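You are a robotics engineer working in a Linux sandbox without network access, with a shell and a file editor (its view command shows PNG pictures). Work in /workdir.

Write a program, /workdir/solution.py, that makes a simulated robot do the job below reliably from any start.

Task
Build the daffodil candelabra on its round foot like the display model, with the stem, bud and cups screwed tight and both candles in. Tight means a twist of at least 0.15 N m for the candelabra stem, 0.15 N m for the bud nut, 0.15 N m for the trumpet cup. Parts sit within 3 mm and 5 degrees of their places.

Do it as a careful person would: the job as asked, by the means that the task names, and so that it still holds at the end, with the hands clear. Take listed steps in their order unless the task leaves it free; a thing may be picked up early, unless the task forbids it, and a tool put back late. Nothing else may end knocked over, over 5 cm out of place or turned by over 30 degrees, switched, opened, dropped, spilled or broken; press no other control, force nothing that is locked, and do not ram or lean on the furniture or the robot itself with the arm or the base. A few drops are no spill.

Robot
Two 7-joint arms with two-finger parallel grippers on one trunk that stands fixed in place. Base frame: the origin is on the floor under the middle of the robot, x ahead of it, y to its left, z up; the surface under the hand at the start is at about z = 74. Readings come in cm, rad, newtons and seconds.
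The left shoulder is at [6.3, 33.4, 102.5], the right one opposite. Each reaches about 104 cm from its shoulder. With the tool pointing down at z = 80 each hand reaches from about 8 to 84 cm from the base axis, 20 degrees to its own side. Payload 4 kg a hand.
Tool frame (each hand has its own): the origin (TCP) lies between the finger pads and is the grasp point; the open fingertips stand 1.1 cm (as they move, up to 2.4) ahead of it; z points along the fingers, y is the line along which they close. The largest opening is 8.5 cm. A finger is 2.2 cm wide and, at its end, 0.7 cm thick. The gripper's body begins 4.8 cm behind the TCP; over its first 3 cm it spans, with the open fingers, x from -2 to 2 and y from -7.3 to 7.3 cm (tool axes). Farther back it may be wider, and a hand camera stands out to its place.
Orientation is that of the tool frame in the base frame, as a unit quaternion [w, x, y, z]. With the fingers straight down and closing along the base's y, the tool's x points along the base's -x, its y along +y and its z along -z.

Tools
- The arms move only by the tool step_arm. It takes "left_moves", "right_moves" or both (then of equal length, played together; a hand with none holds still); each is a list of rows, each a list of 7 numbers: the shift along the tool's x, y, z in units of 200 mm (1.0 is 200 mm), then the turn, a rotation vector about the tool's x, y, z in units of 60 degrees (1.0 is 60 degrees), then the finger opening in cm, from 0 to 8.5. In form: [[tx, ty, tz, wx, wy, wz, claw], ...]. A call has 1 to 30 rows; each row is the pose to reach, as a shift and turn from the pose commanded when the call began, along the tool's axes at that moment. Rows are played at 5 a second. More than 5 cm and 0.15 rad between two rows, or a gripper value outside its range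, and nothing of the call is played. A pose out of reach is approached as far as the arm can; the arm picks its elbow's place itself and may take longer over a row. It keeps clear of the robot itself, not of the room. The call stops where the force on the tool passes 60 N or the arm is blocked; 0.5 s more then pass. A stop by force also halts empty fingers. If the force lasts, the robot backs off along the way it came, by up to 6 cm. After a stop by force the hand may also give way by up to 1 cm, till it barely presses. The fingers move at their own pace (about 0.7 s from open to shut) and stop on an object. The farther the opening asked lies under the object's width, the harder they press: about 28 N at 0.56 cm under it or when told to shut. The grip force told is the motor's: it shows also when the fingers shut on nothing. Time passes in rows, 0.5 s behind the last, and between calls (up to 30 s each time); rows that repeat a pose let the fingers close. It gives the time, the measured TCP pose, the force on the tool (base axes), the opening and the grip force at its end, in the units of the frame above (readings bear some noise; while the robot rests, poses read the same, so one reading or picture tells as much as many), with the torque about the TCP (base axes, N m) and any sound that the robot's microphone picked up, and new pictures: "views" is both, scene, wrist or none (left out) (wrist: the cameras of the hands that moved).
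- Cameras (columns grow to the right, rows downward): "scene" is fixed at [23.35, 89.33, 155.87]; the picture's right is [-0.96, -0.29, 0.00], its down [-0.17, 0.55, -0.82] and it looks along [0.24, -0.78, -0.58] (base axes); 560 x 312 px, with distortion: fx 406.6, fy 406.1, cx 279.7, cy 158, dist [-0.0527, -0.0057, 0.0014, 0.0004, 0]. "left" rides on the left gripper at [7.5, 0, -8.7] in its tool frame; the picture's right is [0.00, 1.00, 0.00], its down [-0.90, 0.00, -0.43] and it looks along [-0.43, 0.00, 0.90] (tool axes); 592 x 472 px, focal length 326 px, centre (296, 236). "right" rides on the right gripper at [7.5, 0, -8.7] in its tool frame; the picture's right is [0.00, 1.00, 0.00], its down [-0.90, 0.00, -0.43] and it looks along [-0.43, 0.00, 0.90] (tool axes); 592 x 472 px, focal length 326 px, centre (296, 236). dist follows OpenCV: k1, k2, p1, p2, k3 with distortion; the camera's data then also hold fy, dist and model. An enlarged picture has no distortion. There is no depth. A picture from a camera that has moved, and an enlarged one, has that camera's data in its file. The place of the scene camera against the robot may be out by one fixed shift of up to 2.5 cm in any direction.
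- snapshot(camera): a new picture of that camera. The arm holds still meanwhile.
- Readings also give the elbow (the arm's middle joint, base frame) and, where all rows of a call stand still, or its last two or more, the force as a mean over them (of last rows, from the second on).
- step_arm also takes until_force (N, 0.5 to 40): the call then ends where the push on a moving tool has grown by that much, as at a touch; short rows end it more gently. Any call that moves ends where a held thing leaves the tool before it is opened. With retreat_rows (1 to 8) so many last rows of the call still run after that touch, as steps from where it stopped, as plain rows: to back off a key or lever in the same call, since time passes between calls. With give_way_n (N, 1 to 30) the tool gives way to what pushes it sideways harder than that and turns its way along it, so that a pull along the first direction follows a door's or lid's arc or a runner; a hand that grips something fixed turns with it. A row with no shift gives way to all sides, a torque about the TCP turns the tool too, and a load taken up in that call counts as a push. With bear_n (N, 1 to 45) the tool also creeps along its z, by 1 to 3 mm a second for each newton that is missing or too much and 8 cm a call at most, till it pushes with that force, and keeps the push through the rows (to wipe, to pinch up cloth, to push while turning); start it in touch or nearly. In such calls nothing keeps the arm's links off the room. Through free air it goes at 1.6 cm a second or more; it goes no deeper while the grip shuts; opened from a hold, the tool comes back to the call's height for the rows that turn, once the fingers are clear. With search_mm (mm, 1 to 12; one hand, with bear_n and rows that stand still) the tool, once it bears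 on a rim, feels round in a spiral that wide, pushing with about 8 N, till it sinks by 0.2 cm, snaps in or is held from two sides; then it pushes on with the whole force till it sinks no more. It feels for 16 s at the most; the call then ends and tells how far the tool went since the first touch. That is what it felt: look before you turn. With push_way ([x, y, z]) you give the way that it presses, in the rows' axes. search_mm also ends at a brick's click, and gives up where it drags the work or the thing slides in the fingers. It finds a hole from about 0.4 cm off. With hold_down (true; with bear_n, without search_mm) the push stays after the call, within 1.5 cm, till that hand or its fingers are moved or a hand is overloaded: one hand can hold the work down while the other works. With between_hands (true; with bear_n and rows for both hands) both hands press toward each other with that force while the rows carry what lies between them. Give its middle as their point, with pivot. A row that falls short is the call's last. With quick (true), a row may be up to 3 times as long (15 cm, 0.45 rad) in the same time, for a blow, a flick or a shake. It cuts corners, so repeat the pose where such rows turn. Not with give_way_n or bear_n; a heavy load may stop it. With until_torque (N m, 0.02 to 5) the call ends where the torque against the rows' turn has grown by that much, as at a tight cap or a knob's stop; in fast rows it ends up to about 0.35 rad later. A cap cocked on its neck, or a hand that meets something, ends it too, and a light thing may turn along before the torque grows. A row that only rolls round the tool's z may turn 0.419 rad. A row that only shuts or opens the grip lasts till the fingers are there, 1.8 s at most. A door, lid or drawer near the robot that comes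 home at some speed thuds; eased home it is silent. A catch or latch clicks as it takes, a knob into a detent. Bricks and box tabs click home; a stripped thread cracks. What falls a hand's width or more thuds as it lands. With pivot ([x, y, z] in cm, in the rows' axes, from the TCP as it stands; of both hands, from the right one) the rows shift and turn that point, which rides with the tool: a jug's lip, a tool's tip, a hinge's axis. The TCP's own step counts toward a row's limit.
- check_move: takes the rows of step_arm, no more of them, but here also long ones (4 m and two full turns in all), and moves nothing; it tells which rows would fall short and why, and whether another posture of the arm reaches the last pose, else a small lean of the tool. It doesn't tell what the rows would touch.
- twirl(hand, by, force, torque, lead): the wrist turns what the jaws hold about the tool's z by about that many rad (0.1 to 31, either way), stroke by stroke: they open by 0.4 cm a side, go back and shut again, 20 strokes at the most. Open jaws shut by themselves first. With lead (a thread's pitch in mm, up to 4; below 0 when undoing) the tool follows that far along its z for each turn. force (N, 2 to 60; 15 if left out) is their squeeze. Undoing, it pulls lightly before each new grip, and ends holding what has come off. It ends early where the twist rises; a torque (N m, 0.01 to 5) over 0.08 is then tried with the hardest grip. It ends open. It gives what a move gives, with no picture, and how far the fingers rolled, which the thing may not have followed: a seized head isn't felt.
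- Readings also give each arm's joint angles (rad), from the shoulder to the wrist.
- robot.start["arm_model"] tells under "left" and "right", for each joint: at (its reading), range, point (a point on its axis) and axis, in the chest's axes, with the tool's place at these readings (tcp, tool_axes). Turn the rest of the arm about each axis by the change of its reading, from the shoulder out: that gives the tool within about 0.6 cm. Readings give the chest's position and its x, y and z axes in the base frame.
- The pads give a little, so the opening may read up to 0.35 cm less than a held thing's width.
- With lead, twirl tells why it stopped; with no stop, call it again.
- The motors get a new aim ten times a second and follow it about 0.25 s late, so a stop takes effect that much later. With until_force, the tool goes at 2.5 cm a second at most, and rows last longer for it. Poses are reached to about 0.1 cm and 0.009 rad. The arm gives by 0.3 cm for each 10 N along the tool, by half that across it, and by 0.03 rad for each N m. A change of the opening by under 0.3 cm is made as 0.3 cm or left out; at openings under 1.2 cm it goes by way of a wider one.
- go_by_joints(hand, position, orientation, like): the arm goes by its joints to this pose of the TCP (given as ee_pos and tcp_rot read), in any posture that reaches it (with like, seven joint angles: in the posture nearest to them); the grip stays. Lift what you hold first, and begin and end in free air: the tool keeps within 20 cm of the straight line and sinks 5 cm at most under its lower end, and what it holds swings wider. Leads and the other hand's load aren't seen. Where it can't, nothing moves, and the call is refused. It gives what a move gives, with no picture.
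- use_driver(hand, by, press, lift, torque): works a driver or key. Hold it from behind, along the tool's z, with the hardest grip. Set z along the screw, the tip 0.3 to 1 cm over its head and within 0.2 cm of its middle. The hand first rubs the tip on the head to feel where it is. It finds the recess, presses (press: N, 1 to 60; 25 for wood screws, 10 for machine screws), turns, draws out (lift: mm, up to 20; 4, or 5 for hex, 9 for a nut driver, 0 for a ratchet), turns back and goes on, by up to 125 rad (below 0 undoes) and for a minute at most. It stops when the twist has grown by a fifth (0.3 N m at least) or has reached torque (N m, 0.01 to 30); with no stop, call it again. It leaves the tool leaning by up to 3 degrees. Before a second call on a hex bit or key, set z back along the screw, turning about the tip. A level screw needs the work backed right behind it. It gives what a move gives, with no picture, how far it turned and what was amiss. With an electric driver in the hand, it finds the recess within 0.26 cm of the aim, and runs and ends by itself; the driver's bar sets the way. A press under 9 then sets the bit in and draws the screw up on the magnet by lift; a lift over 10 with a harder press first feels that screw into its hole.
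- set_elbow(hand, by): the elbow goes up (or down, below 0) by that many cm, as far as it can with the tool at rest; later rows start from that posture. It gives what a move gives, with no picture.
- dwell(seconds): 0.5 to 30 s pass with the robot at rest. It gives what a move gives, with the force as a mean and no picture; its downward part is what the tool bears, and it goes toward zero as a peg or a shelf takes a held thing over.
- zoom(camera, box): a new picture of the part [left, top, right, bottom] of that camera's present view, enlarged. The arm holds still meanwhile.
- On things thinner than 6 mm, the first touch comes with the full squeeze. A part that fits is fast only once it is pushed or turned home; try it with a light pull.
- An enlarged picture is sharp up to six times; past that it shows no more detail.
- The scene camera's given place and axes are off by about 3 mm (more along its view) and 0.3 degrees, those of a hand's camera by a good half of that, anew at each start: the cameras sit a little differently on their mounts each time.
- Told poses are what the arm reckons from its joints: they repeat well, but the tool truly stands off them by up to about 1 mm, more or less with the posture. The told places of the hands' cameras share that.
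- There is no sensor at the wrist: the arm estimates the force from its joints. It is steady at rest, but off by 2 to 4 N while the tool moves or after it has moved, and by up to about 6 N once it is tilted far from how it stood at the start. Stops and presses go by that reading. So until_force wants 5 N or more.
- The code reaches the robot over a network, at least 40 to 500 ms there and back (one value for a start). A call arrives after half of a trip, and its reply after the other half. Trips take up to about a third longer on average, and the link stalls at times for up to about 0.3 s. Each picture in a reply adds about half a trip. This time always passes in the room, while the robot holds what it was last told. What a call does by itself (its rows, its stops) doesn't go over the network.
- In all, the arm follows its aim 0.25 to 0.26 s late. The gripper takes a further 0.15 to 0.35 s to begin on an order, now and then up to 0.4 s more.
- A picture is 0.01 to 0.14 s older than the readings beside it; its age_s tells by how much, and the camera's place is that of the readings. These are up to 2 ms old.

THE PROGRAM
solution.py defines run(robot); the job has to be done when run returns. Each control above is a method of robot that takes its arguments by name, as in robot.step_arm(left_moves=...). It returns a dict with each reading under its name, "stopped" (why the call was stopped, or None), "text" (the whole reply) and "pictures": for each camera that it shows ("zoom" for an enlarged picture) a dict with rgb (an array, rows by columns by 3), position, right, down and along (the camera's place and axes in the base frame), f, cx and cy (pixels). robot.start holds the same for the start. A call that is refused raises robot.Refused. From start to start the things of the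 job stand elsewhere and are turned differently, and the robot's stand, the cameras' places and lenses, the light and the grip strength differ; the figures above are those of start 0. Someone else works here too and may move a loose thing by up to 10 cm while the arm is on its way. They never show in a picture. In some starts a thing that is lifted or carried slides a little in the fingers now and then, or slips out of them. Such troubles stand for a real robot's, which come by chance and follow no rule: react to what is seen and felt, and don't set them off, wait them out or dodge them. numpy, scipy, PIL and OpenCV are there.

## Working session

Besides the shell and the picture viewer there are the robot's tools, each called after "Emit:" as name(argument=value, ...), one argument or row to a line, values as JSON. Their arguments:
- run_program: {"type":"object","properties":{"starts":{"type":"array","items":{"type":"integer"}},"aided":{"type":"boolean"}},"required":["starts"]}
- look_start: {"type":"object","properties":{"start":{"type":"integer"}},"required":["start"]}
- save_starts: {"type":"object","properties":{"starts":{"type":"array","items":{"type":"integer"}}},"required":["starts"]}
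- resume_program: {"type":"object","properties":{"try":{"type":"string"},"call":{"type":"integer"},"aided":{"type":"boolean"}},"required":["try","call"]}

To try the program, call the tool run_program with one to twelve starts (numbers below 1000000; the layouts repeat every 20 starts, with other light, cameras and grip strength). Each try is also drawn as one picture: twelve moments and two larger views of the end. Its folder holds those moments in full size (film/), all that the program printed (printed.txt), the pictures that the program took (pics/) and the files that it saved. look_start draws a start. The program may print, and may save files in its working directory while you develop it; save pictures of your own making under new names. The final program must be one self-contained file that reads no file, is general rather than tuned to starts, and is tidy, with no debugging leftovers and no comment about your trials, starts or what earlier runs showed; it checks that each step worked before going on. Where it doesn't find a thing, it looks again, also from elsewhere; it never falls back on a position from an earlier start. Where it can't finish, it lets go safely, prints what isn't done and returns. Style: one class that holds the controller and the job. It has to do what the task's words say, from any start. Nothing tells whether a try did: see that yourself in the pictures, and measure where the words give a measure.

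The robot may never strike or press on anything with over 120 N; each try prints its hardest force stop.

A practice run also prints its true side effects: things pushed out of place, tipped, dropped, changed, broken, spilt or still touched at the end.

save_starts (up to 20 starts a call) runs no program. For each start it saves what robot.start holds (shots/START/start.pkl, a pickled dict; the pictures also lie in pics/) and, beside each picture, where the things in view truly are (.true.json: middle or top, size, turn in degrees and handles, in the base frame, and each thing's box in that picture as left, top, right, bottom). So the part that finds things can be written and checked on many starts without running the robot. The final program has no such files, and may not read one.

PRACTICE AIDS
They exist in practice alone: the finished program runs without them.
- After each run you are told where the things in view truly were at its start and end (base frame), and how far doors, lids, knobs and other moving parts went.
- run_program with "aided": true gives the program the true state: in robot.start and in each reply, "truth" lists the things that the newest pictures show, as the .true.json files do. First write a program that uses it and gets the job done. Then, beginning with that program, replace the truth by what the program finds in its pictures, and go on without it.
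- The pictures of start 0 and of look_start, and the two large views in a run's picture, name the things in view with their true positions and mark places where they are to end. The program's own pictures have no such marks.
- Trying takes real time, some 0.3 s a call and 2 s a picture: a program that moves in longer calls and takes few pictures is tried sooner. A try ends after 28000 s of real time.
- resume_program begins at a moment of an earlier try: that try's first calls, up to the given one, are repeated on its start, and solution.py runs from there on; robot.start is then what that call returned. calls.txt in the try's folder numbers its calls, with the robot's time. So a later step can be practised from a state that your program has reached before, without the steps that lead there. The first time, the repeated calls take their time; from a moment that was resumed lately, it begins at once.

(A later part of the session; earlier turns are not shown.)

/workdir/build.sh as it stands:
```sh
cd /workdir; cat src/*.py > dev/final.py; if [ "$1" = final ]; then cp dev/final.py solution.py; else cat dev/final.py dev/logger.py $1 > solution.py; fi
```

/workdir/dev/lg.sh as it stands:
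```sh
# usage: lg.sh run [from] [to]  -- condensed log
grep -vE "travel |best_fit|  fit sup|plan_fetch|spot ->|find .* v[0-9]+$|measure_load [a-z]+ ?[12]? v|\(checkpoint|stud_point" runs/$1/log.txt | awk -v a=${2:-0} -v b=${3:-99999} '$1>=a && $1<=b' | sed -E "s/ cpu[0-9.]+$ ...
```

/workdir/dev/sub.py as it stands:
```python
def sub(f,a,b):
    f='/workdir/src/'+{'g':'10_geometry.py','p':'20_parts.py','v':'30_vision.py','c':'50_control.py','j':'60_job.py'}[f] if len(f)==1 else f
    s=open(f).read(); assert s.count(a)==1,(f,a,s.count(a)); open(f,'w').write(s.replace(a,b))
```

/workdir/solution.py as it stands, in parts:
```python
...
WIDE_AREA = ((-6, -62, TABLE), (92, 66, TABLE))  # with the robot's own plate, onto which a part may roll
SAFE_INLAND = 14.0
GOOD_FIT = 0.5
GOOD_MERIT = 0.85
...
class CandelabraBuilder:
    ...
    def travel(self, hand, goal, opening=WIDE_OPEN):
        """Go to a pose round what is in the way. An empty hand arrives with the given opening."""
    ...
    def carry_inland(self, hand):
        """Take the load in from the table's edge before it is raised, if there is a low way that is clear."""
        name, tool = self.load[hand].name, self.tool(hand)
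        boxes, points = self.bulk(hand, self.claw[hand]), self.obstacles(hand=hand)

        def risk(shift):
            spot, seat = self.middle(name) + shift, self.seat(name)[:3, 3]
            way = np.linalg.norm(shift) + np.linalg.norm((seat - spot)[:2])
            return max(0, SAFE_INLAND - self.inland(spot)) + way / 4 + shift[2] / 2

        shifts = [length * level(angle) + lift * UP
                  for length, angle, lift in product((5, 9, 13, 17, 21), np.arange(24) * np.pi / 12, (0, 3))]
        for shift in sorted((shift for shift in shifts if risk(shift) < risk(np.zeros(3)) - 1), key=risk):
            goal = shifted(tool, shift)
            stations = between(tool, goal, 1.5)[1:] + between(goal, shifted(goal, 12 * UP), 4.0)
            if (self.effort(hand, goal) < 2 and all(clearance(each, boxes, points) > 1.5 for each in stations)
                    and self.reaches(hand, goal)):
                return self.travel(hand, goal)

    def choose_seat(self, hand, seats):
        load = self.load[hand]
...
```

```bash
cd /workdir; W=170 bash dev/lg.sh 037_start215 | grep -vE "stroke|step (left|right) \{'until_torque" | head -60; grep -c "LOW ELBOW" runs/037_start215/log.txt; grep carry_inland runs/037_start215/log.txt
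```

```text
1032.0 #718 skew -> -1.0
1032.0 #718 persist =========== install petals 2
1032.0 #718 height_on_seat -> None [ 24.4 -12.2 74. ] y0 t0.0 
1045.5 #731 calibrate -> right [-0.05 -0.05 0.01]
1052.0 #736 calibrate -> left [-0.04 -0.21 0.21]
1088.0 #754 match -> petals 2 None 
1134.8 #779 match -> petals 2 [ 4.43 -18.26 74.03] y-22 t0.2 ERR[ 0.03 -0.06 0.03] true [4.4, -18.2, 74.4] y-142.0 t0
1142.0 #785 match -> petals 2 [ 4.43 -18.25 73.97] y-22 t0.2 ERR[ 0.03 -0.05 -0.03] true [4.4, -18.2, 74.4] y-142.0 t0
1142.0 #785 pick petals 2 v23
1149.1 #789 step left {'until_force': 10} [ 4.52 -18.3 76.29] y98 l12 F [-0.7, 0.3, 0.6] tz 0.13 w 7.25 
1152.5 #791 pick -> w 5.31 grip 31.3
1152.5 #791 carry_inland petals 2 [ 4.51 -18.23 77.75] inland -18.5
1154.8 #793 carry_inland -> [ 24.7 -12.72 80.7 ] inland 1.9
1154.8 #793 insert petals 2 v24
1158.5 #801 match -> foot [37.04 -3.03 73.94] y0 t0.1 ERR[ 0.04 -0.03 -0.01] true [37.0, -3.0, 76.3] y90.0 t0
1158.5 #801 follow_leaves -> collar ] y-1 t0.0 arm ] y-2 t0.0 true arm.1] y-2.0 t0 collar5] y179.0 t0
1166.4 #804 measure_load -> [28.96 -2.79 92.95] y-1 t1.4 inhand [-0.49 0.04 1.8 ] ERR[ 0.05 -0.09 -0.05] true [28.9, -2.7, 93.4] y-121.0 t2
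1168.6 #806 measure_load -> [29.11 -2.72 89.95] y-2 t0.7 inhand [-0.49 0.05 1.8 ] ERR[ 0.11 -0.02 -0.05] true [29.0, -2.7, 90.4] y-122.0 t1
1173.9 #809 step left {'until_force': 6} [29.27 -2.84 90.57] y117 l12 F [-0.8, 1.1, 2.9] tz 0.22 w 5.28 
1173.9 #809 release [29.13 -2.8 88.31] y-2 t0.0 off [ 0.06 -0.05 0.01]
1180.3 #820 match -> foot [37.05 -3.07 73.9 ] y0 t0.0 ERR[ 0.05 -0.07 -0.05] true [37.0, -3.0, 76.3] y90.0 t0
1180.3 #820 follow_leaves -> collar ] y-1 t0.0 arm ] y-2 t0.0 true arm.1] y-2.0 t0 collar5] y179.0 t0
1180.3 #820 height_on_seat -> 0.03718815065579406 [29.06 -2.83 88.3 ] y-2 t0.0 ERR[-0.04 -0.13 -0. ] true [29.1, -2.7, 88.7] y-122.0 t0
1180.3 #820 persist =========== install cup 2
1180.3 #820 height_on_seat -> None [ 62.3 -21.2 74. ] y-40 t0.0 ERR[0. 0. 0.] true [62.3, -21.2, 75.9] y-40.0 t0
1193.2 #822 unwind left [ 50.1 43.9 112.93] y-163 l0 q[-0.13 0.34 0.18 1.18 -0.06 1.63 -0. ]
1196.8 #823 go_by_joints left None
1196.8 #823 unwind -> q[-0.63 0.41 -0.64 1.16 0.24 1.65 -0.26]
1202.7 #829 match -> cup 2 [ 62.36 -21.29 74.1 ] y-10 t0.2 ERR[ 0.06 -0.09 0.1 ] true [62.3, -21.2, 75.9] y-40.0 t0
1202.7 #829 pick cup 2 v36
1208.0 #833 step right {'until_force': 10} [ 62.41 -21.26 78.23] y-174 l0 F [-0.7, -0.1, 1.0] tz 0.15 w 5.13 
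1211.6 #835 pick -> w 3.31 grip 31.9
1211.6 #835 carry_inland cup 2 [ 62.39 -21.31 79.68] inland 1.7
1213.2 #837 carry_inland -> [ 59.98 -12.6 79.65] inland 9.4
1213.2 #837 insert cup 2 v37
1219.0 #845 match -> foot [36.99 -3.13 74.06] y0 t0.4 ERR[ 0. -0.12 0.11] true [37.0, -3.0, 76.3] y90.0 t0
1219.0 #845 follow_leaves -> collar ] y-1 t0.0 arm ] y-2 t0.0 true arm.1] y-2.0 t0 collar5] y179.0 t0
1228.9 #848 measure_load -> [28.98 -2.8 92.97] y39 t0.0 inhand [-0.04 -0.01 1.35] ERR[ 0.08 -0.1 0.07] true [28.9, -2.7, 94.8] y9.0 t0
1231.2 #850 measure_load -> [28.99 -2.77 90.08] y39 t0.0 inhand [-0.04 -0.01 1.34] ERR[ 0.09 -0.07 0.08] true [28.9, -2.7, 91.9] y9.0 t0
1235.7 #853 step right {'until_force': 6} [29.03 -2.77 93.31] y-126 l0 F [-1.3, 0.3, 1.2] tz 0.05 w 3.31 stopped in row 10 (right hand): the force on the tool changed by 
1235.7 #853 release [29.01 -2.8 89.17] y38 t0.0 off [-0.06 0.03 0.06]
1243.5 #864 match -> foot [36.98 -3.17 74.01] y-0 t0.4 ERR[ 0.09 -0.17 0.06] true [36.9, -3.0, 76.3] y91.0 t0
1243.5 #864 follow_leaves -> collar ] y-1 t0.0 arm ] y-2 t0.0 true arm.1] y-2.0 t0 collar5] y179.0 t0
1243.5 #864 height_on_seat -> 0.4056003228744629 [28.98 -2.91 89.22] y39 t0.0 ERR[-0.02 -0.21 0.12] true [29.0, -2.7, 91.0] y9.0 t0
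1243.5 #864 screw cup 2 v47
1258.3 #867 step right {'until_force': 10} [28.96 -2.96 93.37] y-47 l0 F [-1.2, -0.9, 0.9] tz 0.08 w 4.87 
1258.3 #867 hold_foot left [38.41 -0.7 76.92] y60 l56 open 6.4
1268.8 #874 set_elbow {'hand': 'left', 'by': 9.909999999999997} [42.19, 48.0, 117.89] [-0.37 1.21 -0.88 1.7 -0.13 0.81 2. ] 
1273.0 #876 step left {'bear_n': 25, 'hold_down': True} [38.41 -0.75 76.88] y60 l57 F [-0.2, 3.9, 26.9] tz 0.06 w 7.13 
1273.0 #876 hold_foot -> [ 0. -0.05 -0.04]
1275.5 #877 step right {} [28.82 -3. 93.42] y163 l0 F [-0.8, 0.1, -0.4] tz -0.03 w 4.87 stopped in row 7 (left hand): the held thing left the tool 
1279.0 #881 centre_on -> sweep 150 [ 0.03 -0. -0.03] ERR[ 0.02 -0.21 0.09] true [29.0, -2.7, 91.0] y9.0 t0
1376.1 #936 unwind left [ 50.06 43.89 113.19] y-163 l0 q[-0.3 0.34 -0.1 1.17 0.04 1.63 -0.08]
1378.3 #937 go_by_joints left None
1378.3 #937 unwind -> q[-0.64 0.41 -0.64 1.16 0.24 1.65 -0.25]
1379.7 #938 screw -> True turned 1141
1384.0 #947 match -> foot [36.99 -3.43 73.93] y-2 t0.3 ERR[ 0.1 -0.22 -0.02] true [36.9, -3.2, 76.3] y90.0 t0
1384.0 #947 follow_leaves -> collar ] y-1 t0.0 arm ] y-4 t0.0 true arm.1] y-4.0 t0 collar5] y179.0 t0
1384.0 #947 height_on_seat -> 0.08980296334014781 [29.01 -2.9 88.73] y14 t0.0 ERR[ 0.11 -0.3 -0.07] true [28.9, -2.6, 90.7] y-16.0 t0
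1384.0 #947 skew -> -2.8
0
1152.5 #791  carry_inland petals 2 [  4.51 -18.23  77.75] inland -18.5
1154.8 #793  carry_inland -> [ 24.7  -12.72  80.7 ] inland 1.9 cpu0.1
1211.6 #835  carry_inland cup 2 [ 62.39 -21.31  79.68] inland 1.7
1213.2 #837  carry_inland -> [ 59.98 -12.6   79.65] inland 9.4 cpu0.2
1406.9 #959  carry_inland candle 1 [ 54.08 -13.87  83.52] inland 12.2
1408.2 #961  carry_inland -> [54.03 -8.77 83.5 ] inland 16.4 cpu0.1
1460.5 #1001  carry_inland candle 2 [ 55.26 -20.22  83.58] inland 6.1
1461.9 #1003  carry_inland -> [ 48.87 -13.91  83.56] inland 14.6 cpu0.1
```

```bash
cd /workdir && python - <<'E'
exec(open('/workdir/dev/sub.py').read())
sub('j','''                return self.travel(hand, goal)
''','''                self.travel(hand, goal)
                return
''')
sub('c','''SAFE_INLAND = 14.0
''','''SAFE_INLAND = 14.0  # a part that falls so far in from the table's edge stays on the table
''')
E
rm -rf src_bak_038; cp -r src src_bak_038; (OMP_NUM_THREADS=1 timeout 400 python dev/fake.py 6 2>&1 | tail -2 & OMP_NUM_THREADS=1 timeout 400 python dev/fake.py 19 2>&1 | tail -2; wait); grep -h "carry_inland ->" /tmp/fk6/log.txt /tmp/fk19/log.txt | cut -c1-90 | head -22; bash build.sh final; cat src/*.py | cmp - solution.py && echo final; awk 'length>120' solution.py | wc -l; grep -n "on_table" solution.py
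```

```text
19 sim 865.1 cpu 78 calls 792 pics 156 noik 1 dir 0.0
  25.8 #21   NO IK left [56.31 -1.31 84.99] y-178 l32
6 sim 920.1 cpu 138 calls 833 pics 160 noik 1 dir 165
  35.7 #29   NO IK left [ 59.86 -27.96 105.57] y-75 l34
  99.4 #97  carry_inland -> [53.58 -3.47 78.25] inland 25.4 cpu0.0
 134.9 #135  carry_inland -> [47.91 18.13 86.86] inland 12.3 cpu0.1
 306.9 #284  carry_inland -> [48.1  14.76 81.84] inland 14.1 cpu0.1
 339.7 #320  carry_inland -> [46.  -0.  79.5] inland 18.3 cpu0.0
 520.9 #459  carry_inland -> [ 39.14 -15.37  80.38] inland 13.5 cpu0.1
 550.7 #499  carry_inland -> [ 45.13 -28.01  80.87] inland 15.2 cpu0.1
 688.1 #610  carry_inland -> [ 41.21 -21.63  80.44] inland 14.6 cpu0.1
 720.7 #650  carry_inland -> [ 43.95 -29.07  82.52] inland 15.1 cpu0.1
 858.6 #759  carry_inland -> [ 51.87 -17.65  83.1 ] inland 19.0 cpu0.0
 890.5 #797  carry_inland -> [ 52.51 -24.24  83.1 ] inland 13.4 cpu0.0
  68.7 #71  carry_inland -> [47.79 37.49 81.23] inland 10.1 cpu0.1
  98.7 #107  carry_inland -> [51.64 35.15 83.9 ] inland 14.0 cpu0.1
 257.4 #243  carry_inland -> [56.71 35.67 81.83] inland 15.3 cpu0.1
 287.5 #277  carry_inland -> [58.  -0.  79.5] inland 17.9 cpu0.0
 464.8 #415  carry_inland -> [51.16  3.89 80.44] inland 14.3 cpu0.1
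 491.7 #453  carry_inland -> [66.03 17.64 79.46] inland 22.1 cpu0.0
 627.4 #563  carry_inland -> [51.64 -2.95 80.43] inland 13.9 cpu0.1
 655.3 #601  carry_inland -> [72.22  7.   79.48] inland 18.8 cpu0.0
 790.5 #709  carry_inland -> [65.85 -3.23 83.11] inland 11.8 cpu0.1
 826.4 #751  carry_inland -> [56.68  2.77 86.07] inland 19.9 cpu0.1
final
0
```

```bash
cd /workdir && sed -i "s/SAFE_INLAND = 14.0  # .*/SAFE_INLAND = 14.0  # a part that falls so far in from the table's edge is unlikely to roll off/" src/50_control.py && bash build.sh final && python -m py_compile solution.py && grep -n "SAFE_INLAND =" solution.py && cp src/* src_bak_038/ && cat src/*.py | cmp - solution.py && echo final
```

```text
661:SAFE_INLAND = 14.0  # a part that falls so far in from the table's edge is unlikely to roll off
final
```

Emit:
run_program(
  starts=[232,235,220,221,222,223,226,229,233,239],
  aided=false,
)

```text
start 232: the program ran to its end; ended at 1605 s after 920 calls; force stops 0; side effects: none; picture: runs/038_start232/film.png
truly, at the start (base frame, cm): candelabra foot middle [51.7, 4.8, 76.3], turned 7.0 degrees; leaf collar middle [66.2, 1.7, 76.1], turned -131.0 degrees; candelabra arm middle [51.7, 28.9, 78.6], turned -77.0 degrees; petal ring middle [43.1, -15.6, 77.0], turned -108.0 degrees; lilac candle middle [61.6, -15.1, 79.8], turned -87.0 degrees; petal ring middle [40.2, -24.6, 77.0], turned -108.0 degrees; lilac candle middle [61.9, -21.7, 79.8], turned -87.0 degrees; candelabra stem middle [40.8, 34.2, 80.8], turned -77.0 degrees; bud nut middle [61.8, -7.3, 75.2], turned 63.0 degrees; trumpet cup middle [38.7, 7.2, 75.9], turned -139.0 degrees; trumpet cup middle [37.4, -5.4, 75.9], turned -32.0 degrees; parts board middle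 [45.2, -23.6, 75.5], turned -108.0 degrees; parts board middle [47.4, 28.0, 76.4], turned -77.0 degrees; candle block middle [61.8, -18.4, 75.3], turned -87.0 degrees
truly, at the end (base frame, cm): candelabra foot middle [51.8, 5.5, 76.3], turned 6.0 degrees; leaf collar middle [51.8, 5.5, 78.5], turned 179.0 degrees; candelabra arm middle [51.8, 5.4, 87.1], turned -2.0 degrees; petal ring middle [59.9, 5.1, 88.7], turned -63.0 degrees; lilac candle middle [43.8, 5.8, 95.1], turned -52.0 degrees; petal ring middle [43.8, 5.7, 88.7], turned -122.0 degrees; lilac candle middle [59.8, 5.0, 95.1], turned -79.0 degrees; candelabra stem middle [51.8, 5.5, 83.2], turned -132.0 degrees; bud nut middle [51.8, 5.5, 89.8], turned 140.0 degrees; trumpet cup middle [59.8, 5.1, 90.7], turned -124.0 degrees; trumpet cup middle [43.8, 5.8, 90.7], turned -34.0 degrees; parts board middle [47.3, 28.0, 76.4], turned -77.0 degrees; parts board middle [45.2, -23.6, 75.5], turned -108.0 degrees
stem: tightened with 0.27 N m
bud: tightened with 0.33 N m
cup 1: tightened with 0.32 N m
cup 2: tightened with 0.35 N m
The candelabra is built.

start 235: the program ran to its end; ended at 1425 s after 949 calls; force stops 0; side effects: none; picture: runs/038_start235/film.png
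truly, at the start (base frame, cm): candelabra foot middle [37.1, -3.3, 76.3], turned 90.0 degrees; leaf collar middle [24.6, 26.3, 76.1], turned -125.0 degrees; candelabra arm middle [52.2, 22.6, 78.6], turned -80.0 degrees; petal ring middle [27.7, -16.1, 77.0], turned -90.0 degrees; lilac candle middle [54.0, -13.7, 79.8], turned -80.0 degrees; petal ring middle [27.7, -25.6, 77.0], turned -90.0 degrees; lilac candle middle [55.1, -20.2, 79.8], turned -80.0 degrees; candelabra stem middle [41.6, 28.4, 80.8], turned -80.0 degrees; bud nut middle [52.5, -4.4, 75.2], turned -106.0 degrees; trumpet cup middle [62.3, -21.2, 75.9], turned -40.0 degrees; trumpet cup middle [47.5, 1.7, 75.9], turned 141.0 degrees; parts board middle [47.8, 21.8, 76.4], turned -80.0 degrees; finished display model middle [71.6, 6.1, 92.1], turned -94.0 degrees; candle block middle [54.5, -17.0, 75.3], turned -80.0 degrees; parts board middle [32.2, -23.1, 75.5], turned -90.0 degrees; display riser middle [71.6, 6.1, 76.5], turned -94.0 degrees
truly, at the end (base frame, cm): candelabra foot middle [36.9, -3.1, 76.3], turned 90.0 degrees; leaf collar middle [36.9, -3.1, 78.5], turned 178.0 degrees; candelabra arm middle [36.8, -3.1, 87.1], turned -2.0 degrees; petal ring middle [44.8, -3.5, 88.7], turned -62.0 degrees; lilac candle middle [44.9, -3.4, 95.1], turned -67.0 degrees; petal ring middle [28.9, -2.8, 88.7], turned -63.0 degrees; lilac candle middle [28.8, -2.8, 95.1], turned -32.0 degrees; candelabra stem middle [36.9, -3.1, 83.2], turned -135.0 degrees; bud nut middle [36.9, -3.1, 89.8], turned -89.0 degrees; trumpet cup middle [28.8, -2.8, 90.7], turned -14.0 degrees; trumpet cup middle [44.8, -3.4, 90.7], turned 123.0 degrees; parts board middle [47.8, 21.8, 76.4], turned -80.0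 degrees
stem: tightened with 0.28 N m
bud: tightened with 0.28 N m
cup 1: tightened with 0.31 N m
cup 2: tightened with 0.42 N m
The candelabra is built.

start 220: the program ran to its end; ended at 1620 s after 982 calls; force stops 0; side effects: none; picture: runs/038_start220/film.png
truly, at the start (base frame, cm): candelabra foot middle [37.6, -6.1, 76.3], turned 48.0 degrees; leaf collar middle [39.2, 6.5, 76.3], turned -20.0 degrees; candelabra arm middle [51.5, 18.5, 78.6], turned -75.0 degrees; petal ring middle [34.6, -25.0, 77.0], turned -97.0 degrees; lilac candle middle [60.3, -17.4, 79.8], turned -71.0 degrees; petal ring middle [33.5, -34.5, 77.0], turned -97.0 degrees; lilac candle middle [62.4, -23.6, 79.8], turned -71.0 degrees; candelabra stem middle [40.4, 23.2, 80.8], turned -75.0 degrees; bud nut middle [42.0, -47.0, 75.3], turned -10.0 degrees; trumpet cup middle [53.6, 0.1, 75.9], turned -36.0 degrees; trumpet cup middle [61.0, -37.0, 75.9], turned -158.0 degrees; parts board middle [47.1, 17.3, 76.4], turned -75.0 degrees; parts board middle [38.2, -32.5, 75.5], turned -97.0 degrees; candle block middle [61.4, -20.5, 75.3], turned -71.0 degrees
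truly, at the end (base frame, cm): candelabra foot middle [37.2, -6.6, 76.3], turned 46.0 degrees; leaf collar middle [37.3, -6.6, 78.5], turned -63.0 degrees; candelabra arm middle [37.3, -6.5, 87.1], turned -61.0 degrees; petal ring middle [33.4, 0.5, 88.7], turned -121.0 degrees; lilac candle middle [41.2, -13.5, 95.1], turned -62.0 degrees; petal ring middle [41.2, -13.5, 88.7], turned -121.0 degrees; lilac candle middle [33.4, 0.5, 95.1], turned -24.0 degrees; candelabra stem middle [37.2, -6.6, 83.2], turned -132.0 degrees; bud nut middle [37.2, -6.6, 89.8], turned -131.0 degrees; trumpet cup middle [33.4, 0.5, 90.7], turned -73.0 degrees; trumpet cup middle [41.1, -13.5, 90.7], turned -130.0 degrees; parts board middle [38.2, -32.5, 75.5], turned -97.0 degrees
stem: tightened with 0.29 N m
bud: tightened with 0.28 N m
cup 1: tightened with 0.30 N m
cup 2: tightened with 0.35 N m
The candelabra is built.

start 221: the program ran to its end; ended at 1440 s after 932 calls; force stops 0; side effects: none; picture: runs/038_start221/film.png
truly, at the start (base frame, cm): candelabra foot middle [47.8, 6.0, 76.3], turned 81.0 degrees; leaf collar middle [24.9, 36.4, 76.1], turned 49.0 degrees; candelabra arm middle [50.7, 29.4, 78.6], turned -108.0 degrees; petal ring middle [31.3, -10.9, 77.0], turned -89.0 degrees; lilac candle middle [53.1, -6.1, 79.8], turned -76.0 degrees; petal ring middle [31.4, -20.4, 77.0], turned -89.0 degrees; lilac candle middle [54.7, -12.5, 79.8], turned -76.0 degrees; candelabra stem middle [43.9, 39.5, 80.8], turned -108.0 degrees; bud nut middle [52.8, -25.9, 75.2], turned -64.0 degrees; trumpet cup middle [39.1, -23.5, 77.3], turned 163.0 degrees; trumpet cup middle [29.6, 1.0, 75.9], turned 34.0 degrees; candle block middle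 [53.9, -9.3, 75.3], turned -76.0 degrees; parts board middle [35.9, -17.8, 75.5], turned -89.0 degrees; finished display model middle [71.5, -0.1, 92.1], turned -109.0 degrees; parts board middle [46.4, 30.8, 76.4], turned -108.0 degrees; display riser middle [71.5, -0.1, 76.5], turned -109.0 degrees
truly, at the end (base frame, cm): candelabra foot middle [47.6, 5.1, 76.3], turned 79.0 degrees; leaf collar middle [47.7, 5.1, 78.5], turned -49.0 degrees; candelabra arm middle [47.6, 5.1, 87.1], turned 134.0 degrees; petal ring middle [53.1, -0.7, 88.7], turned -47.0 degrees; lilac candle middle [53.2, -0.7, 95.1], turned -125.0 degrees; petal ring middle [42.2, 10.9, 88.7], turned -46.0 degrees; candelabra stem middle [47.6, 5.1, 83.2], turned -166.0 degrees; bud nut middle [47.6, 5.1, 89.8], turned -40.0 degrees; trumpet cup middle [53.2, -0.7, 90.7], turned 20.0 degrees; parts board middle [46.4, 30.8, 76.4], turned -108.0 degrees
stem: tightened with 0.20 N m
bud: tightened with 0.38 N m
cup 1: tightened with 0.29 N m
cup 2: tightened with 0.44 N m
The candelabra is built.

start 222: the program ran to its end; ended at 1483 s after 929 calls; force stops 0; side effects: none; picture: runs/038_start222/film.png
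truly, at the start (base frame, cm): candelabra foot middle [51.4, 13.4, 76.3], turned -180.0 degrees; leaf collar middle [63.1, 9.2, 76.1], turned 92.0 degrees; candelabra arm middle [46.7, 34.4, 78.6], turned -93.0 degrees; petal ring middle [44.4, -10.5, 77.0], turned -109.0 degrees; lilac candle middle [68.7, -3.1, 79.8], turned -96.0 degrees; petal ring middle [41.2, -19.4, 77.0], turned -109.0 degrees; lilac candle middle [68.0, -9.6, 79.8], turned -96.0 degrees; candelabra stem middle [37.6, 42.5, 80.8], turned -93.0 degrees; bud nut middle [40.1, -33.0, 75.3], turned 29.0 degrees; trumpet cup middle [36.2, 6.0, 75.9], turned 160.0 degrees; trumpet cup middle [51.0, -14.1, 77.3], turned -96.0 degrees; parts board middle [42.2, 34.7, 76.4], turned -93.0 degrees; parts board middle [46.3, -18.6, 75.5], turned -109.0 degrees; finished display model middle [79.2, 20.6, 92.1], turned -93.0 degrees; display riser middle [79.2, 20.6, 76.5], turned -93.0 degrees; candle block middle [68.3, -6.3, 75.3], turned -96.0 degrees
truly, at the end (base frame, cm): candelabra foot middle [51.8, 14.0, 76.3], turned 180.0 degrees; leaf collar middle [51.9, 14.1, 78.5], turned 178.0 degrees; candelabra arm middle [51.8, 14.0, 87.1], turned 178.0 degrees; petal ring middle [59.8, 13.7, 88.7], turned -63.0 degrees; lilac candle middle [43.8, 14.4, 95.1], turned -89.0 degrees; petal ring middle [43.7, 14.4, 88.7], turned -62.0 degrees; lilac candle middle [59.8, 13.7, 95.1], turned -67.0 degrees; candelabra stem middle [51.8, 14.0, 83.2], turned -145.0 degrees; bud nut middle [51.8, 14.0, 89.8], turned 74.0 degrees; trumpet cup middle [59.8, 13.7, 90.7], turned 169.0 degrees; trumpet cup middle [43.8, 14.4, 90.7], turned -89.0 degrees; parts board middle [42.2, 34.7, 76.4], turned -93.0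 degrees; finished display model middle [79.2, 20.6, 92.1], turned -93.0 degrees
stem: tightened with 0.21 N m
bud: tightened with 0.36 N m
cup 1: tightened with 0.29 N m
cup 2: tightened with 0.30 N m
The candelabra is built.

start 223: the program ran to its end; ended at 1553 s after 966 calls; force stops 0; side effects: none; picture: runs/038_start223/film.png
truly, at the start (base frame, cm): candelabra foot middle [45.0, 2.3, 76.3], turned -6.0 degrees; leaf collar middle [32.1, 11.8, 76.1], turned -74.0 degrees; candelabra arm middle [46.8, 25.3, 78.6], turned -88.0 degrees; petal ring middle [35.2, -14.4, 77.0], turned -89.0 degrees; lilac candle middle [54.7, -17.8, 79.8], turned -85.0 degrees; petal ring middle [35.3, -23.9, 77.0], turned -89.0 degrees; lilac candle middle [55.3, -24.4, 79.8], turned -85.0 degrees; candelabra stem middle [37.1, 32.5, 80.8], turned -88.0 degrees; bud nut middle [54.9, -35.1, 75.2], turned 55.0 degrees; trumpet cup middle [54.4, -9.8, 75.9], turned 166.0 degrees; trumpet cup middle [27.8, -28.4, 75.9], turned -60.0 degrees; candle block middle [55.0, -21.1, 75.3], turned -85.0 degrees; parts board middle [39.8, -21.4, 75.5], turned -89.0 degrees; finished display model middle [70.7, -5.5, 92.1], turned -110.0 degrees; parts board middle [42.3, 25.2, 76.4], turned -88.0 degrees; display riser middle [70.7, -5.5, 76.5], turned -110.0 degrees
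truly, at the end (base frame, cm): candelabra foot middle [45.2, 2.5, 76.3], turned -7.0 degrees; leaf collar middle [45.3, 2.5, 78.5], turned -9.0 degrees; candelabra arm middle [45.2, 2.5, 87.1], turned -7.0 degrees; petal ring middle [53.2, 1.5, 88.7], turned -128.0 degrees; lilac candle middle [37.3, 3.5, 95.1], turned -32.0 degrees; petal ring middle [37.3, 3.5, 88.7], turned -128.0 degrees; lilac candle middle [53.2, 1.5, 95.1], turned -52.0 degrees; candelabra stem middle [45.2, 2.5, 83.2], turned -139.0 degrees; bud nut middle [45.2, 2.5, 89.8], turned -151.0 degrees; trumpet cup middle [37.3, 3.5, 90.7], turned 173.0 degrees; trumpet cup middle [53.2, 1.5, 90.7], turned -7.0 degrees; parts board middle [42.3, 25.2, 76.4], turned -88.0 degrees; candle block middle [55.0, -21.1, 75.3], turned -85.0 degrees
stem: tightened with 0.22 N m
bud: tightened with 0.30 N m
cup 1: tightened with 0.39 N m
cup 2: tightened with 0.33 N m
The candelabra is built.

start 226: the program ran to its end; ended at 1726 s after 937 calls; force stops 0; side effects: none; picture: runs/038_start226/film.png
truly, at the start (base frame, cm): candelabra foot middle [29.9, -6.8, 76.3], turned 120.0 degrees; leaf collar middle [53.7, -3.5, 76.1], turned 79.0 degrees; candelabra arm middle [49.5, 19.6, 78.6], turned -118.0 degrees; petal ring middle [33.7, -26.2, 77.0], turned -88.0 degrees; lilac candle middle [52.0, -17.7, 79.8], turned -84.0 degrees; petal ring middle [34.0, -35.7, 77.0], turned -88.0 degrees; lilac candle middle [52.7, -24.3, 79.8], turned -84.0 degrees; candelabra stem middle [44.7, 30.7, 80.8], turned -118.0 degrees; bud nut middle [62.4, -23.7, 75.2], turned 26.0 degrees; trumpet cup middle [44.1, -46.2, 75.9], turned -140.0 degrees; trumpet cup middle [46.7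, -32.9, 77.3], turned 169.0 degrees; parts board middle [38.4, -33.1, 75.5], turned -88.0 degrees; parts board middle [45.5, 21.7, 76.4], turned -118.0 degrees; candle block middle [52.4, -21.0, 75.3], turned -84.0 degrees; finished display model middle [73.1, -6.9, 92.1], turned -92.0 degrees
truly, at the end (base frame, cm): candelabra foot middle [29.5, -7.4, 76.3], turned 120.0 degrees; leaf collar middle [29.5, -7.4, 78.5], turned -16.0 degrees; candelabra arm middle [29.5, -7.4, 87.1], turned 164.0 degrees; petal ring middle [37.2, -9.5, 88.7], turned -75.0 degrees; lilac candle middle [21.8, -5.3, 95.1], turned -34.0 degrees; petal ring middle [21.8, -5.3, 88.7], turned 44.0 degrees; lilac candle middle [37.2, -9.5, 95.1], turned -63.0 degrees; candelabra stem middle [29.5, -7.4, 83.2], turned 164.0 degrees; bud nut middle [29.5, -7.4, 89.8], turned -100.0 degrees; trumpet cup middle [37.2, -9.6, 90.7], turned -39.0 degrees; trumpet cup middle [21.8, -5.3, 90.7], turned -161.0 degrees; parts board middle [38.4, -33.1, 75.5], turned -88.0 degrees; candle block middle [52.4, -21.0, 75.3], turned -84.0 degrees; parts board middle [45.5, 21.7, 76.4], turned -118.0 degrees
collar: go_by_joints was refused: it found no way there; nothing moved
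stem: tightened with 0.35 N m
bud: tightened with 0.41 N m
cup 1: tightened with 0.45 N m
cup 2: tightened with 0.48 N m
The candelabra is built.

start 229: the program ran to its end; ended at 1408 s after 967 calls; force stops 0; side effects: none; picture: runs/038_start229/film.png
truly, at the start (base frame, cm): candelabra foot middle [33.3, -1.8, 76.3], turned 102.0 degrees; leaf collar middle [48.4, -2.5, 76.1], turned 36.0 degrees; candelabra arm middle [44.2, 26.1, 78.6], turned -70.0 degrees; petal ring middle [31.8, -17.7, 77.0], turned -86.0 degrees; lilac candle middle [51.5, -19.3, 79.8], turned -71.0 degrees; petal ring middle [32.4, -27.2, 77.0], turned -86.0 degrees; lilac candle middle [53.6, -25.6, 79.8], turned -71.0 degrees; bud nut middle [58.1, -10.4, 75.2], turned 166.0 degrees; trumpet cup middle [40.7, -17.1, 77.3], turned -86.0 degrees; trumpet cup middle [60.3, -20.0, 75.9], turned 91.0 degrees; finished display model middle [69.6, 10.7, 92.1], turned -67.0 degrees; parts board middle [40.0, 24.6, 76.4], turned -70.0 degrees; candle block middle [52.5, -22.5, 75.3], turned -71.0 degrees; parts board middle [36.7, -24.4, 75.5], turned -86.0 degrees; display riser middle [69.6, 10.7, 76.5], turned -67.0 degrees
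truly, at the end (base frame, cm): candelabra foot middle [33.0, -2.1, 76.3], turned 100.0 degrees; leaf collar middle [33.0, -2.0, 78.5], turned -17.0 degrees; candelabra arm middle [33.0, -2.0, 87.1], turned -16.0 degrees; petal ring middle [25.3, 0.2, 88.7], turned -16.0 degrees; lilac candle middle [40.7, -4.2, 95.1], turned -57.0 degrees; petal ring middle [40.7, -4.2, 88.7], turned -75.0 degrees; lilac candle middle [25.3, 0.2, 95.1], turned -12.0 degrees; candelabra stem middle [33.0, -2.1, 83.2], turned -129.0 degrees; bud nut middle [33.0, -2.1, 89.8], turned -163.0 degrees; trumpet cup middle [40.7, -4.2, 90.7], turned -87.0 degrees; trumpet cup middle [25.3, 0.1, 90.7], turned 109.0 degrees; candle block middle [52.5, -22.4, 75.3], turned -71.0 degrees; parts board middle [40.0, 24.6, 76.4], turned -70.0 degrees
stem: tightened with 0.29 N m
bud: tightened with 0.29 N m
cup 1: tightened with 0.26 N m
cup 2: tightened with 0.30 N m
The candelabra is built.

start 233: the program ran to its end; ended at 1644 s after 955 calls; force stops 0; side effects: none; picture: runs/038_start233/film.png
truly, at the start (base frame, cm): candelabra foot middle [33.8, -0.5, 76.3], turned -85.0 degrees; leaf collar middle [54.7, 15.2, 76.1], turned 162.0 degrees; candelabra arm middle [35.1, 21.5, 78.6], turned -82.0 degrees; petal ring middle [35.1, -19.4, 77.0], turned -114.0 degrees; lilac candle middle [57.1, -20.8, 79.8], turned -97.0 degrees; petal ring middle [31.3, -28.1, 77.0], turned -114.0 degrees; lilac candle middle [56.4, -27.4, 79.8], turned -97.0 degrees; candelabra stem middle [24.7, 27.7, 80.8], turned -82.0 degrees; bud nut middle [26.3, -35.4, 76.7], turned 1.0 degrees; trumpet cup middle [50.1, -2.3, 75.9], turned -67.0 degrees; trumpet cup middle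 [54.7, -9.8, 75.9], turned -139.0 degrees; candle block middle [56.8, -24.1, 75.3], turned -97.0 degrees; parts board middle [36.4, -27.6, 75.5], turned -114.0 degrees; finished display model middle [71.8, -3.2, 92.1], turned -105.0 degrees; parts board middle [30.7, 20.9, 76.4], turned -82.0 degrees; display riser middle [71.8, -3.2, 76.5], turned -105.0 degrees
truly, at the end (base frame, cm): candelabra foot middle [33.5, -0.7, 76.3], turned -86.0 degrees; leaf collar middle [33.5, -0.7, 78.5], turned 119.0 degrees; candelabra arm middle [33.4, -0.8, 87.1], turned -61.0 degrees; petal ring middle [29.5, 6.2, 88.7], turned -120.0 degrees; lilac candle middle [37.4, -7.8, 95.1], turned -71.0 degrees; petal ring middle [37.4, -7.7, 88.7], turned -121.0 degrees; lilac candle middle [29.5, 6.2, 95.1], turned -43.0 degrees; candelabra stem middle [33.5, -0.7, 83.2], turned -180.0 degrees; bud nut middle [33.5, -0.7, 89.8], turned 42.0 degrees; trumpet cup middle [37.3, -7.7, 90.7], turned -84.0 degrees; trumpet cup middle [29.5, 6.2, 90.7], turned -144.0 degrees; candle block middle [56.8, -24.1, 75.3], turned -97.0 degrees; parts board middle [36.4, -27.6, 75.5], turned -114.0 degrees
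stem: tightened with 0.29 N m
bud: tightened with 0.33 N m
cup 1: tightened with 0.41 N m
cup 2: tightened with 0.41 N m
The candelabra is built.

start 239: the program ran to its end; ended at 1586 s after 938 calls; force stops 0; side effects: none; picture: runs/038_start239/film.png
truly, at the start (base frame, cm): candelabra foot middle [47.6, 14.6, 76.3], turned 57.0 degrees; leaf collar middle [42.9, 38.8, 76.3], turned -33.0 degrees; candelabra arm middle [58.0, 40.5, 78.6], turned -89.0 degrees; petal ring middle [42.0, -5.3, 77.0], turned -70.0 degrees; lilac candle middle [65.9, -3.2, 79.8], turned -66.0 degrees; petal ring middle [45.3, -14.2, 77.0], turned -70.0 degrees; lilac candle middle [68.6, -9.2, 79.8], turned -66.0 degrees; candelabra stem middle [48.3, 47.8, 80.8], turned -89.0 degrees; bud nut middle [55.8, -7.6, 76.7], turned -133.0 degrees; trumpet cup middle [66.1, 17.7, 75.9], turned -46.0 degrees; trumpet cup middle [72.3, 7.0, 75.9], turned 115.0 degrees; parts board middle [53.5, 40.5, 76.4], turned -89.0 degrees; parts board middle [48.6, -10.4, 75.5], turned -70.0 degrees; candle block middle [67.2, -6.2, 75.3], turned -66.0 degrees
truly, at the end (base frame, cm): candelabra foot middle [47.7, 15.7, 76.3], turned 57.0 degrees; leaf collar middle [47.8, 15.7, 78.5], turned -1.0 degrees; candelabra arm middle [47.7, 15.7, 87.1], turned 180.0 degrees; petal ring middle [55.7, 15.6, 88.7], turned 0.0 degrees; lilac candle middle [39.8, 15.7, 95.1], turned -57.0 degrees; petal ring middle [39.8, 15.6, 88.7], turned 0.0 degrees; lilac candle middle [55.8, 15.7, 95.1], turned -59.0 degrees; candelabra stem middle [47.7, 15.7, 83.2], turned -141.0 degrees; bud nut middle [47.7, 15.7, 89.8], turned 151.0 degrees; trumpet cup middle [39.7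, 15.7, 90.7], turned -86.0 degrees; trumpet cup middle [55.7, 15.7, 90.7], turned 98.0 degrees; parts board middle [53.5, 40.5, 76.4], turned -89.0 degrees
stem: tightened with 0.19 N m
bud: tightened with 0.28 N m
cup 1: tightened with 0.24 N m
cup 2: tightened with 0.29 N m
The candelabra is built.
```

```bash
cd /workdir && python - <<'E'
import cv2,numpy as np,glob,os
ims=[]
for r in (220,221,222,223,226,229,232,233,235,239):
    fs=sorted(glob.glob(f'runs/038_start{r}/pics/*.png'),key=lambda f:int(os.path.basename(f).split('_')[0]))
    f=[x for x in fs if 'zoom' not in x][-1]
    im=cv2.resize(cv2.imread(f),(400,319)); cv2.putText(im,str(r),(5,22),0,.8,(0,0,255),2); ims.append(im)
cv2.imwrite('view/end038.png',np.vstack([np.hstack(ims[:5]),np.hstack(ims[5:])]))
E
```

```text
(no output)
```

View /workdir/view/end038.png

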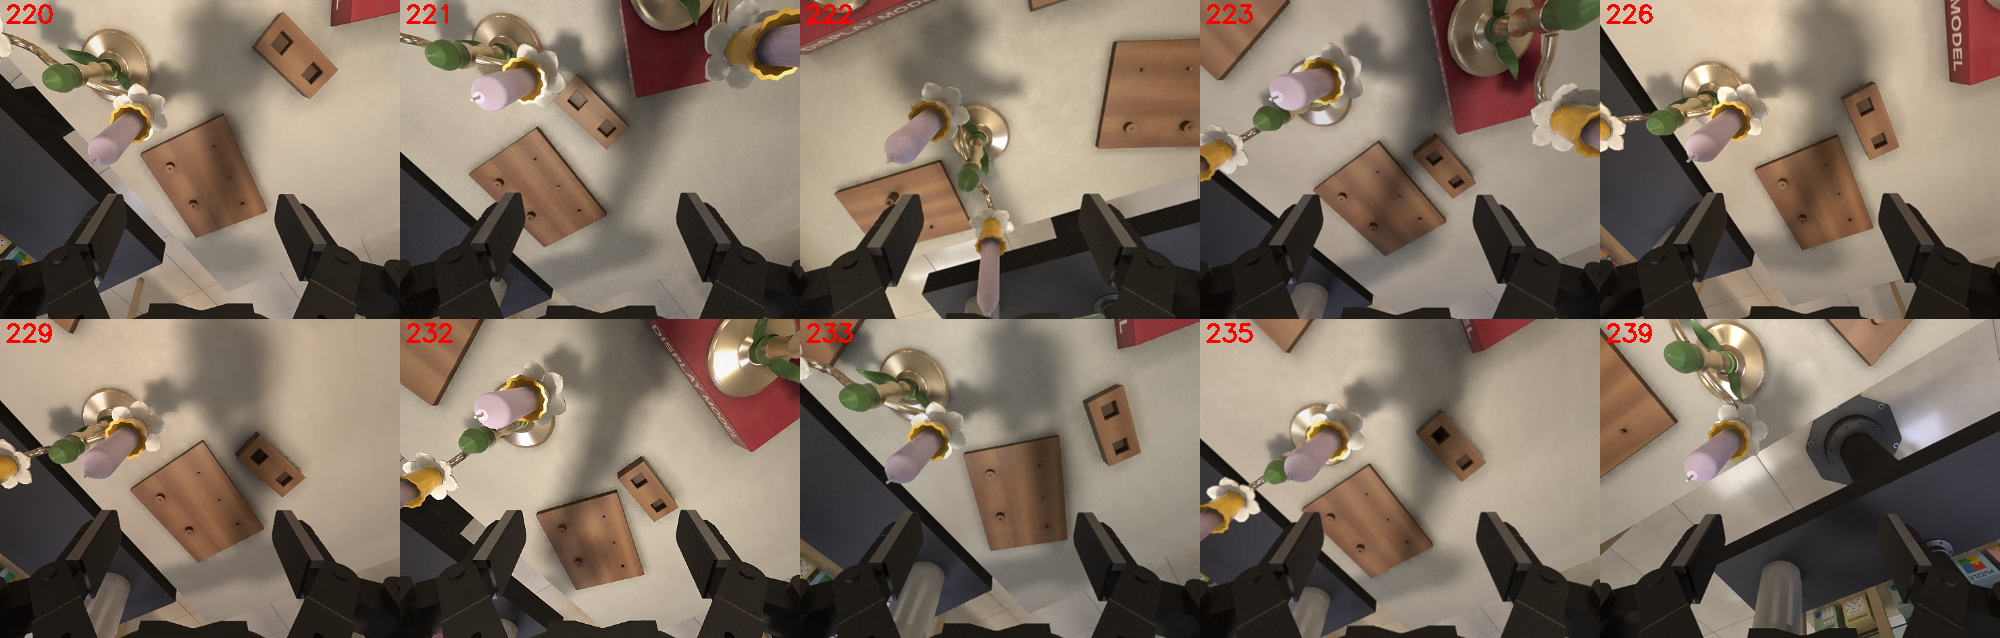

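View /workdir/runs/038_start221/film.png

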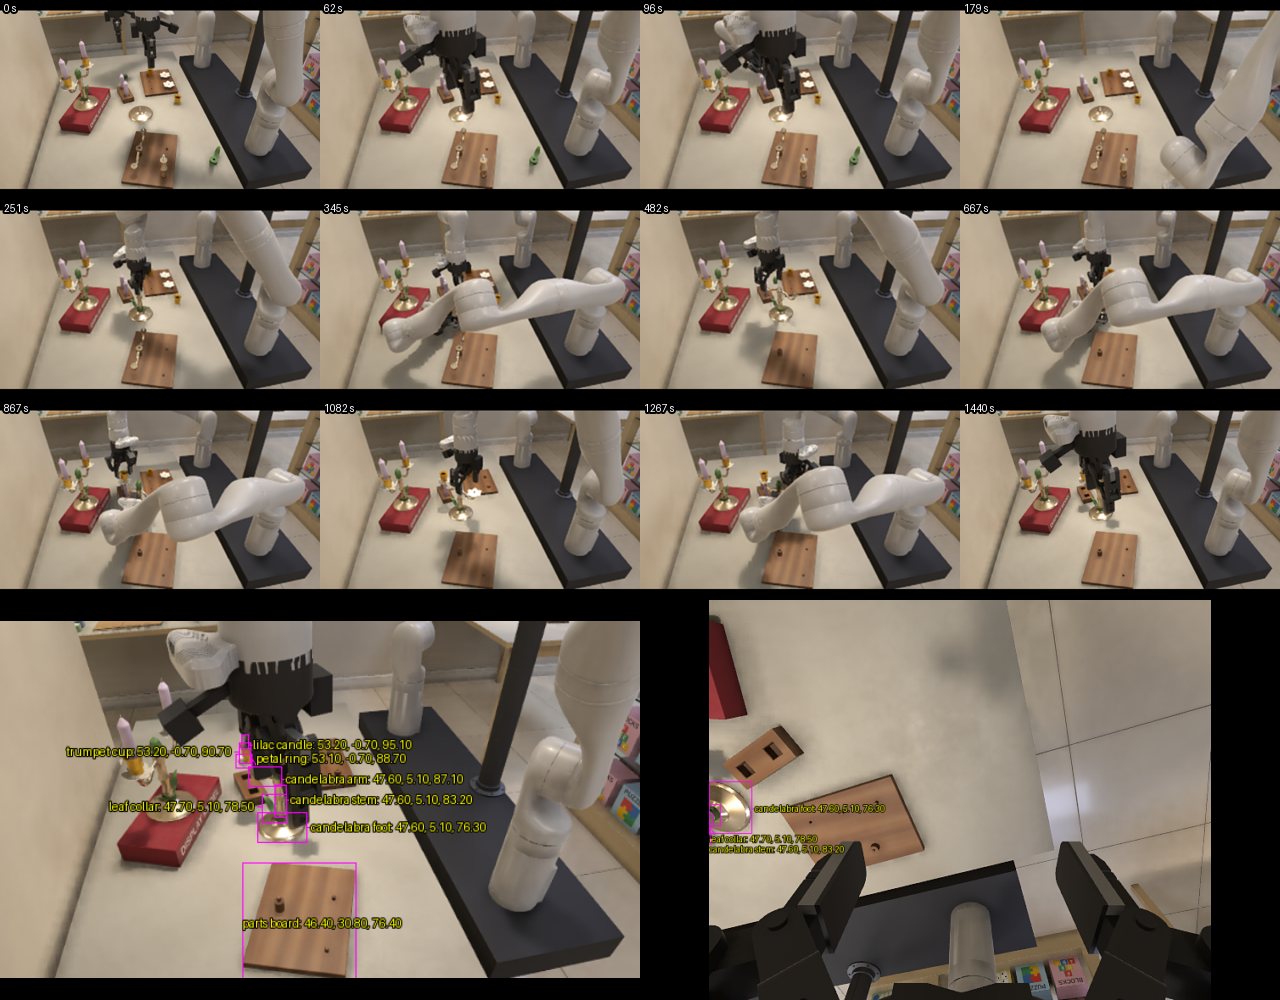

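```bash
cd /workdir; ls; cat src/*.py | diff - solution.py | head; wc -l solution.py; ls runs | tail -15; ls runs/038_start221 runs/038_start221/pics | tail -30
```

```text
__pycache__
build.sh
build_aided.sh
dev
pics
runs
shots
solution.py
src
src_bak_014
src_bak_018
src_bak_021
src_bak_022
src_bak_026
src_bak_033
src_bak_035
src_bak_036
src_bak_038
start0
view
1888 solution.py
036_start216
036_start217
036_start218
036_start219
037_start215
038_start220
038_start221
038_start222
038_start223
038_start226
038_start229
038_start232
038_start233
038_start235
038_start239
947_zoom.json
947_zoom.png
955_zoom.json
955_zoom.png
956_right.json
956_right.png
959_zoom.json
959_zoom.png
960_right.json
960_right.png
963_zoom.json
963_zoom.png
965_zoom.json
965_zoom.png
974_zoom.json
974_zoom.png
975_right.json
975_right.png
979_zoom.json
979_zoom.png
980_right.json
980_right.png
983_zoom.json
983_zoom.png
984_right.json
984_right.png
987_zoom.json
987_zoom.png
988_right.json
988_right.png
```

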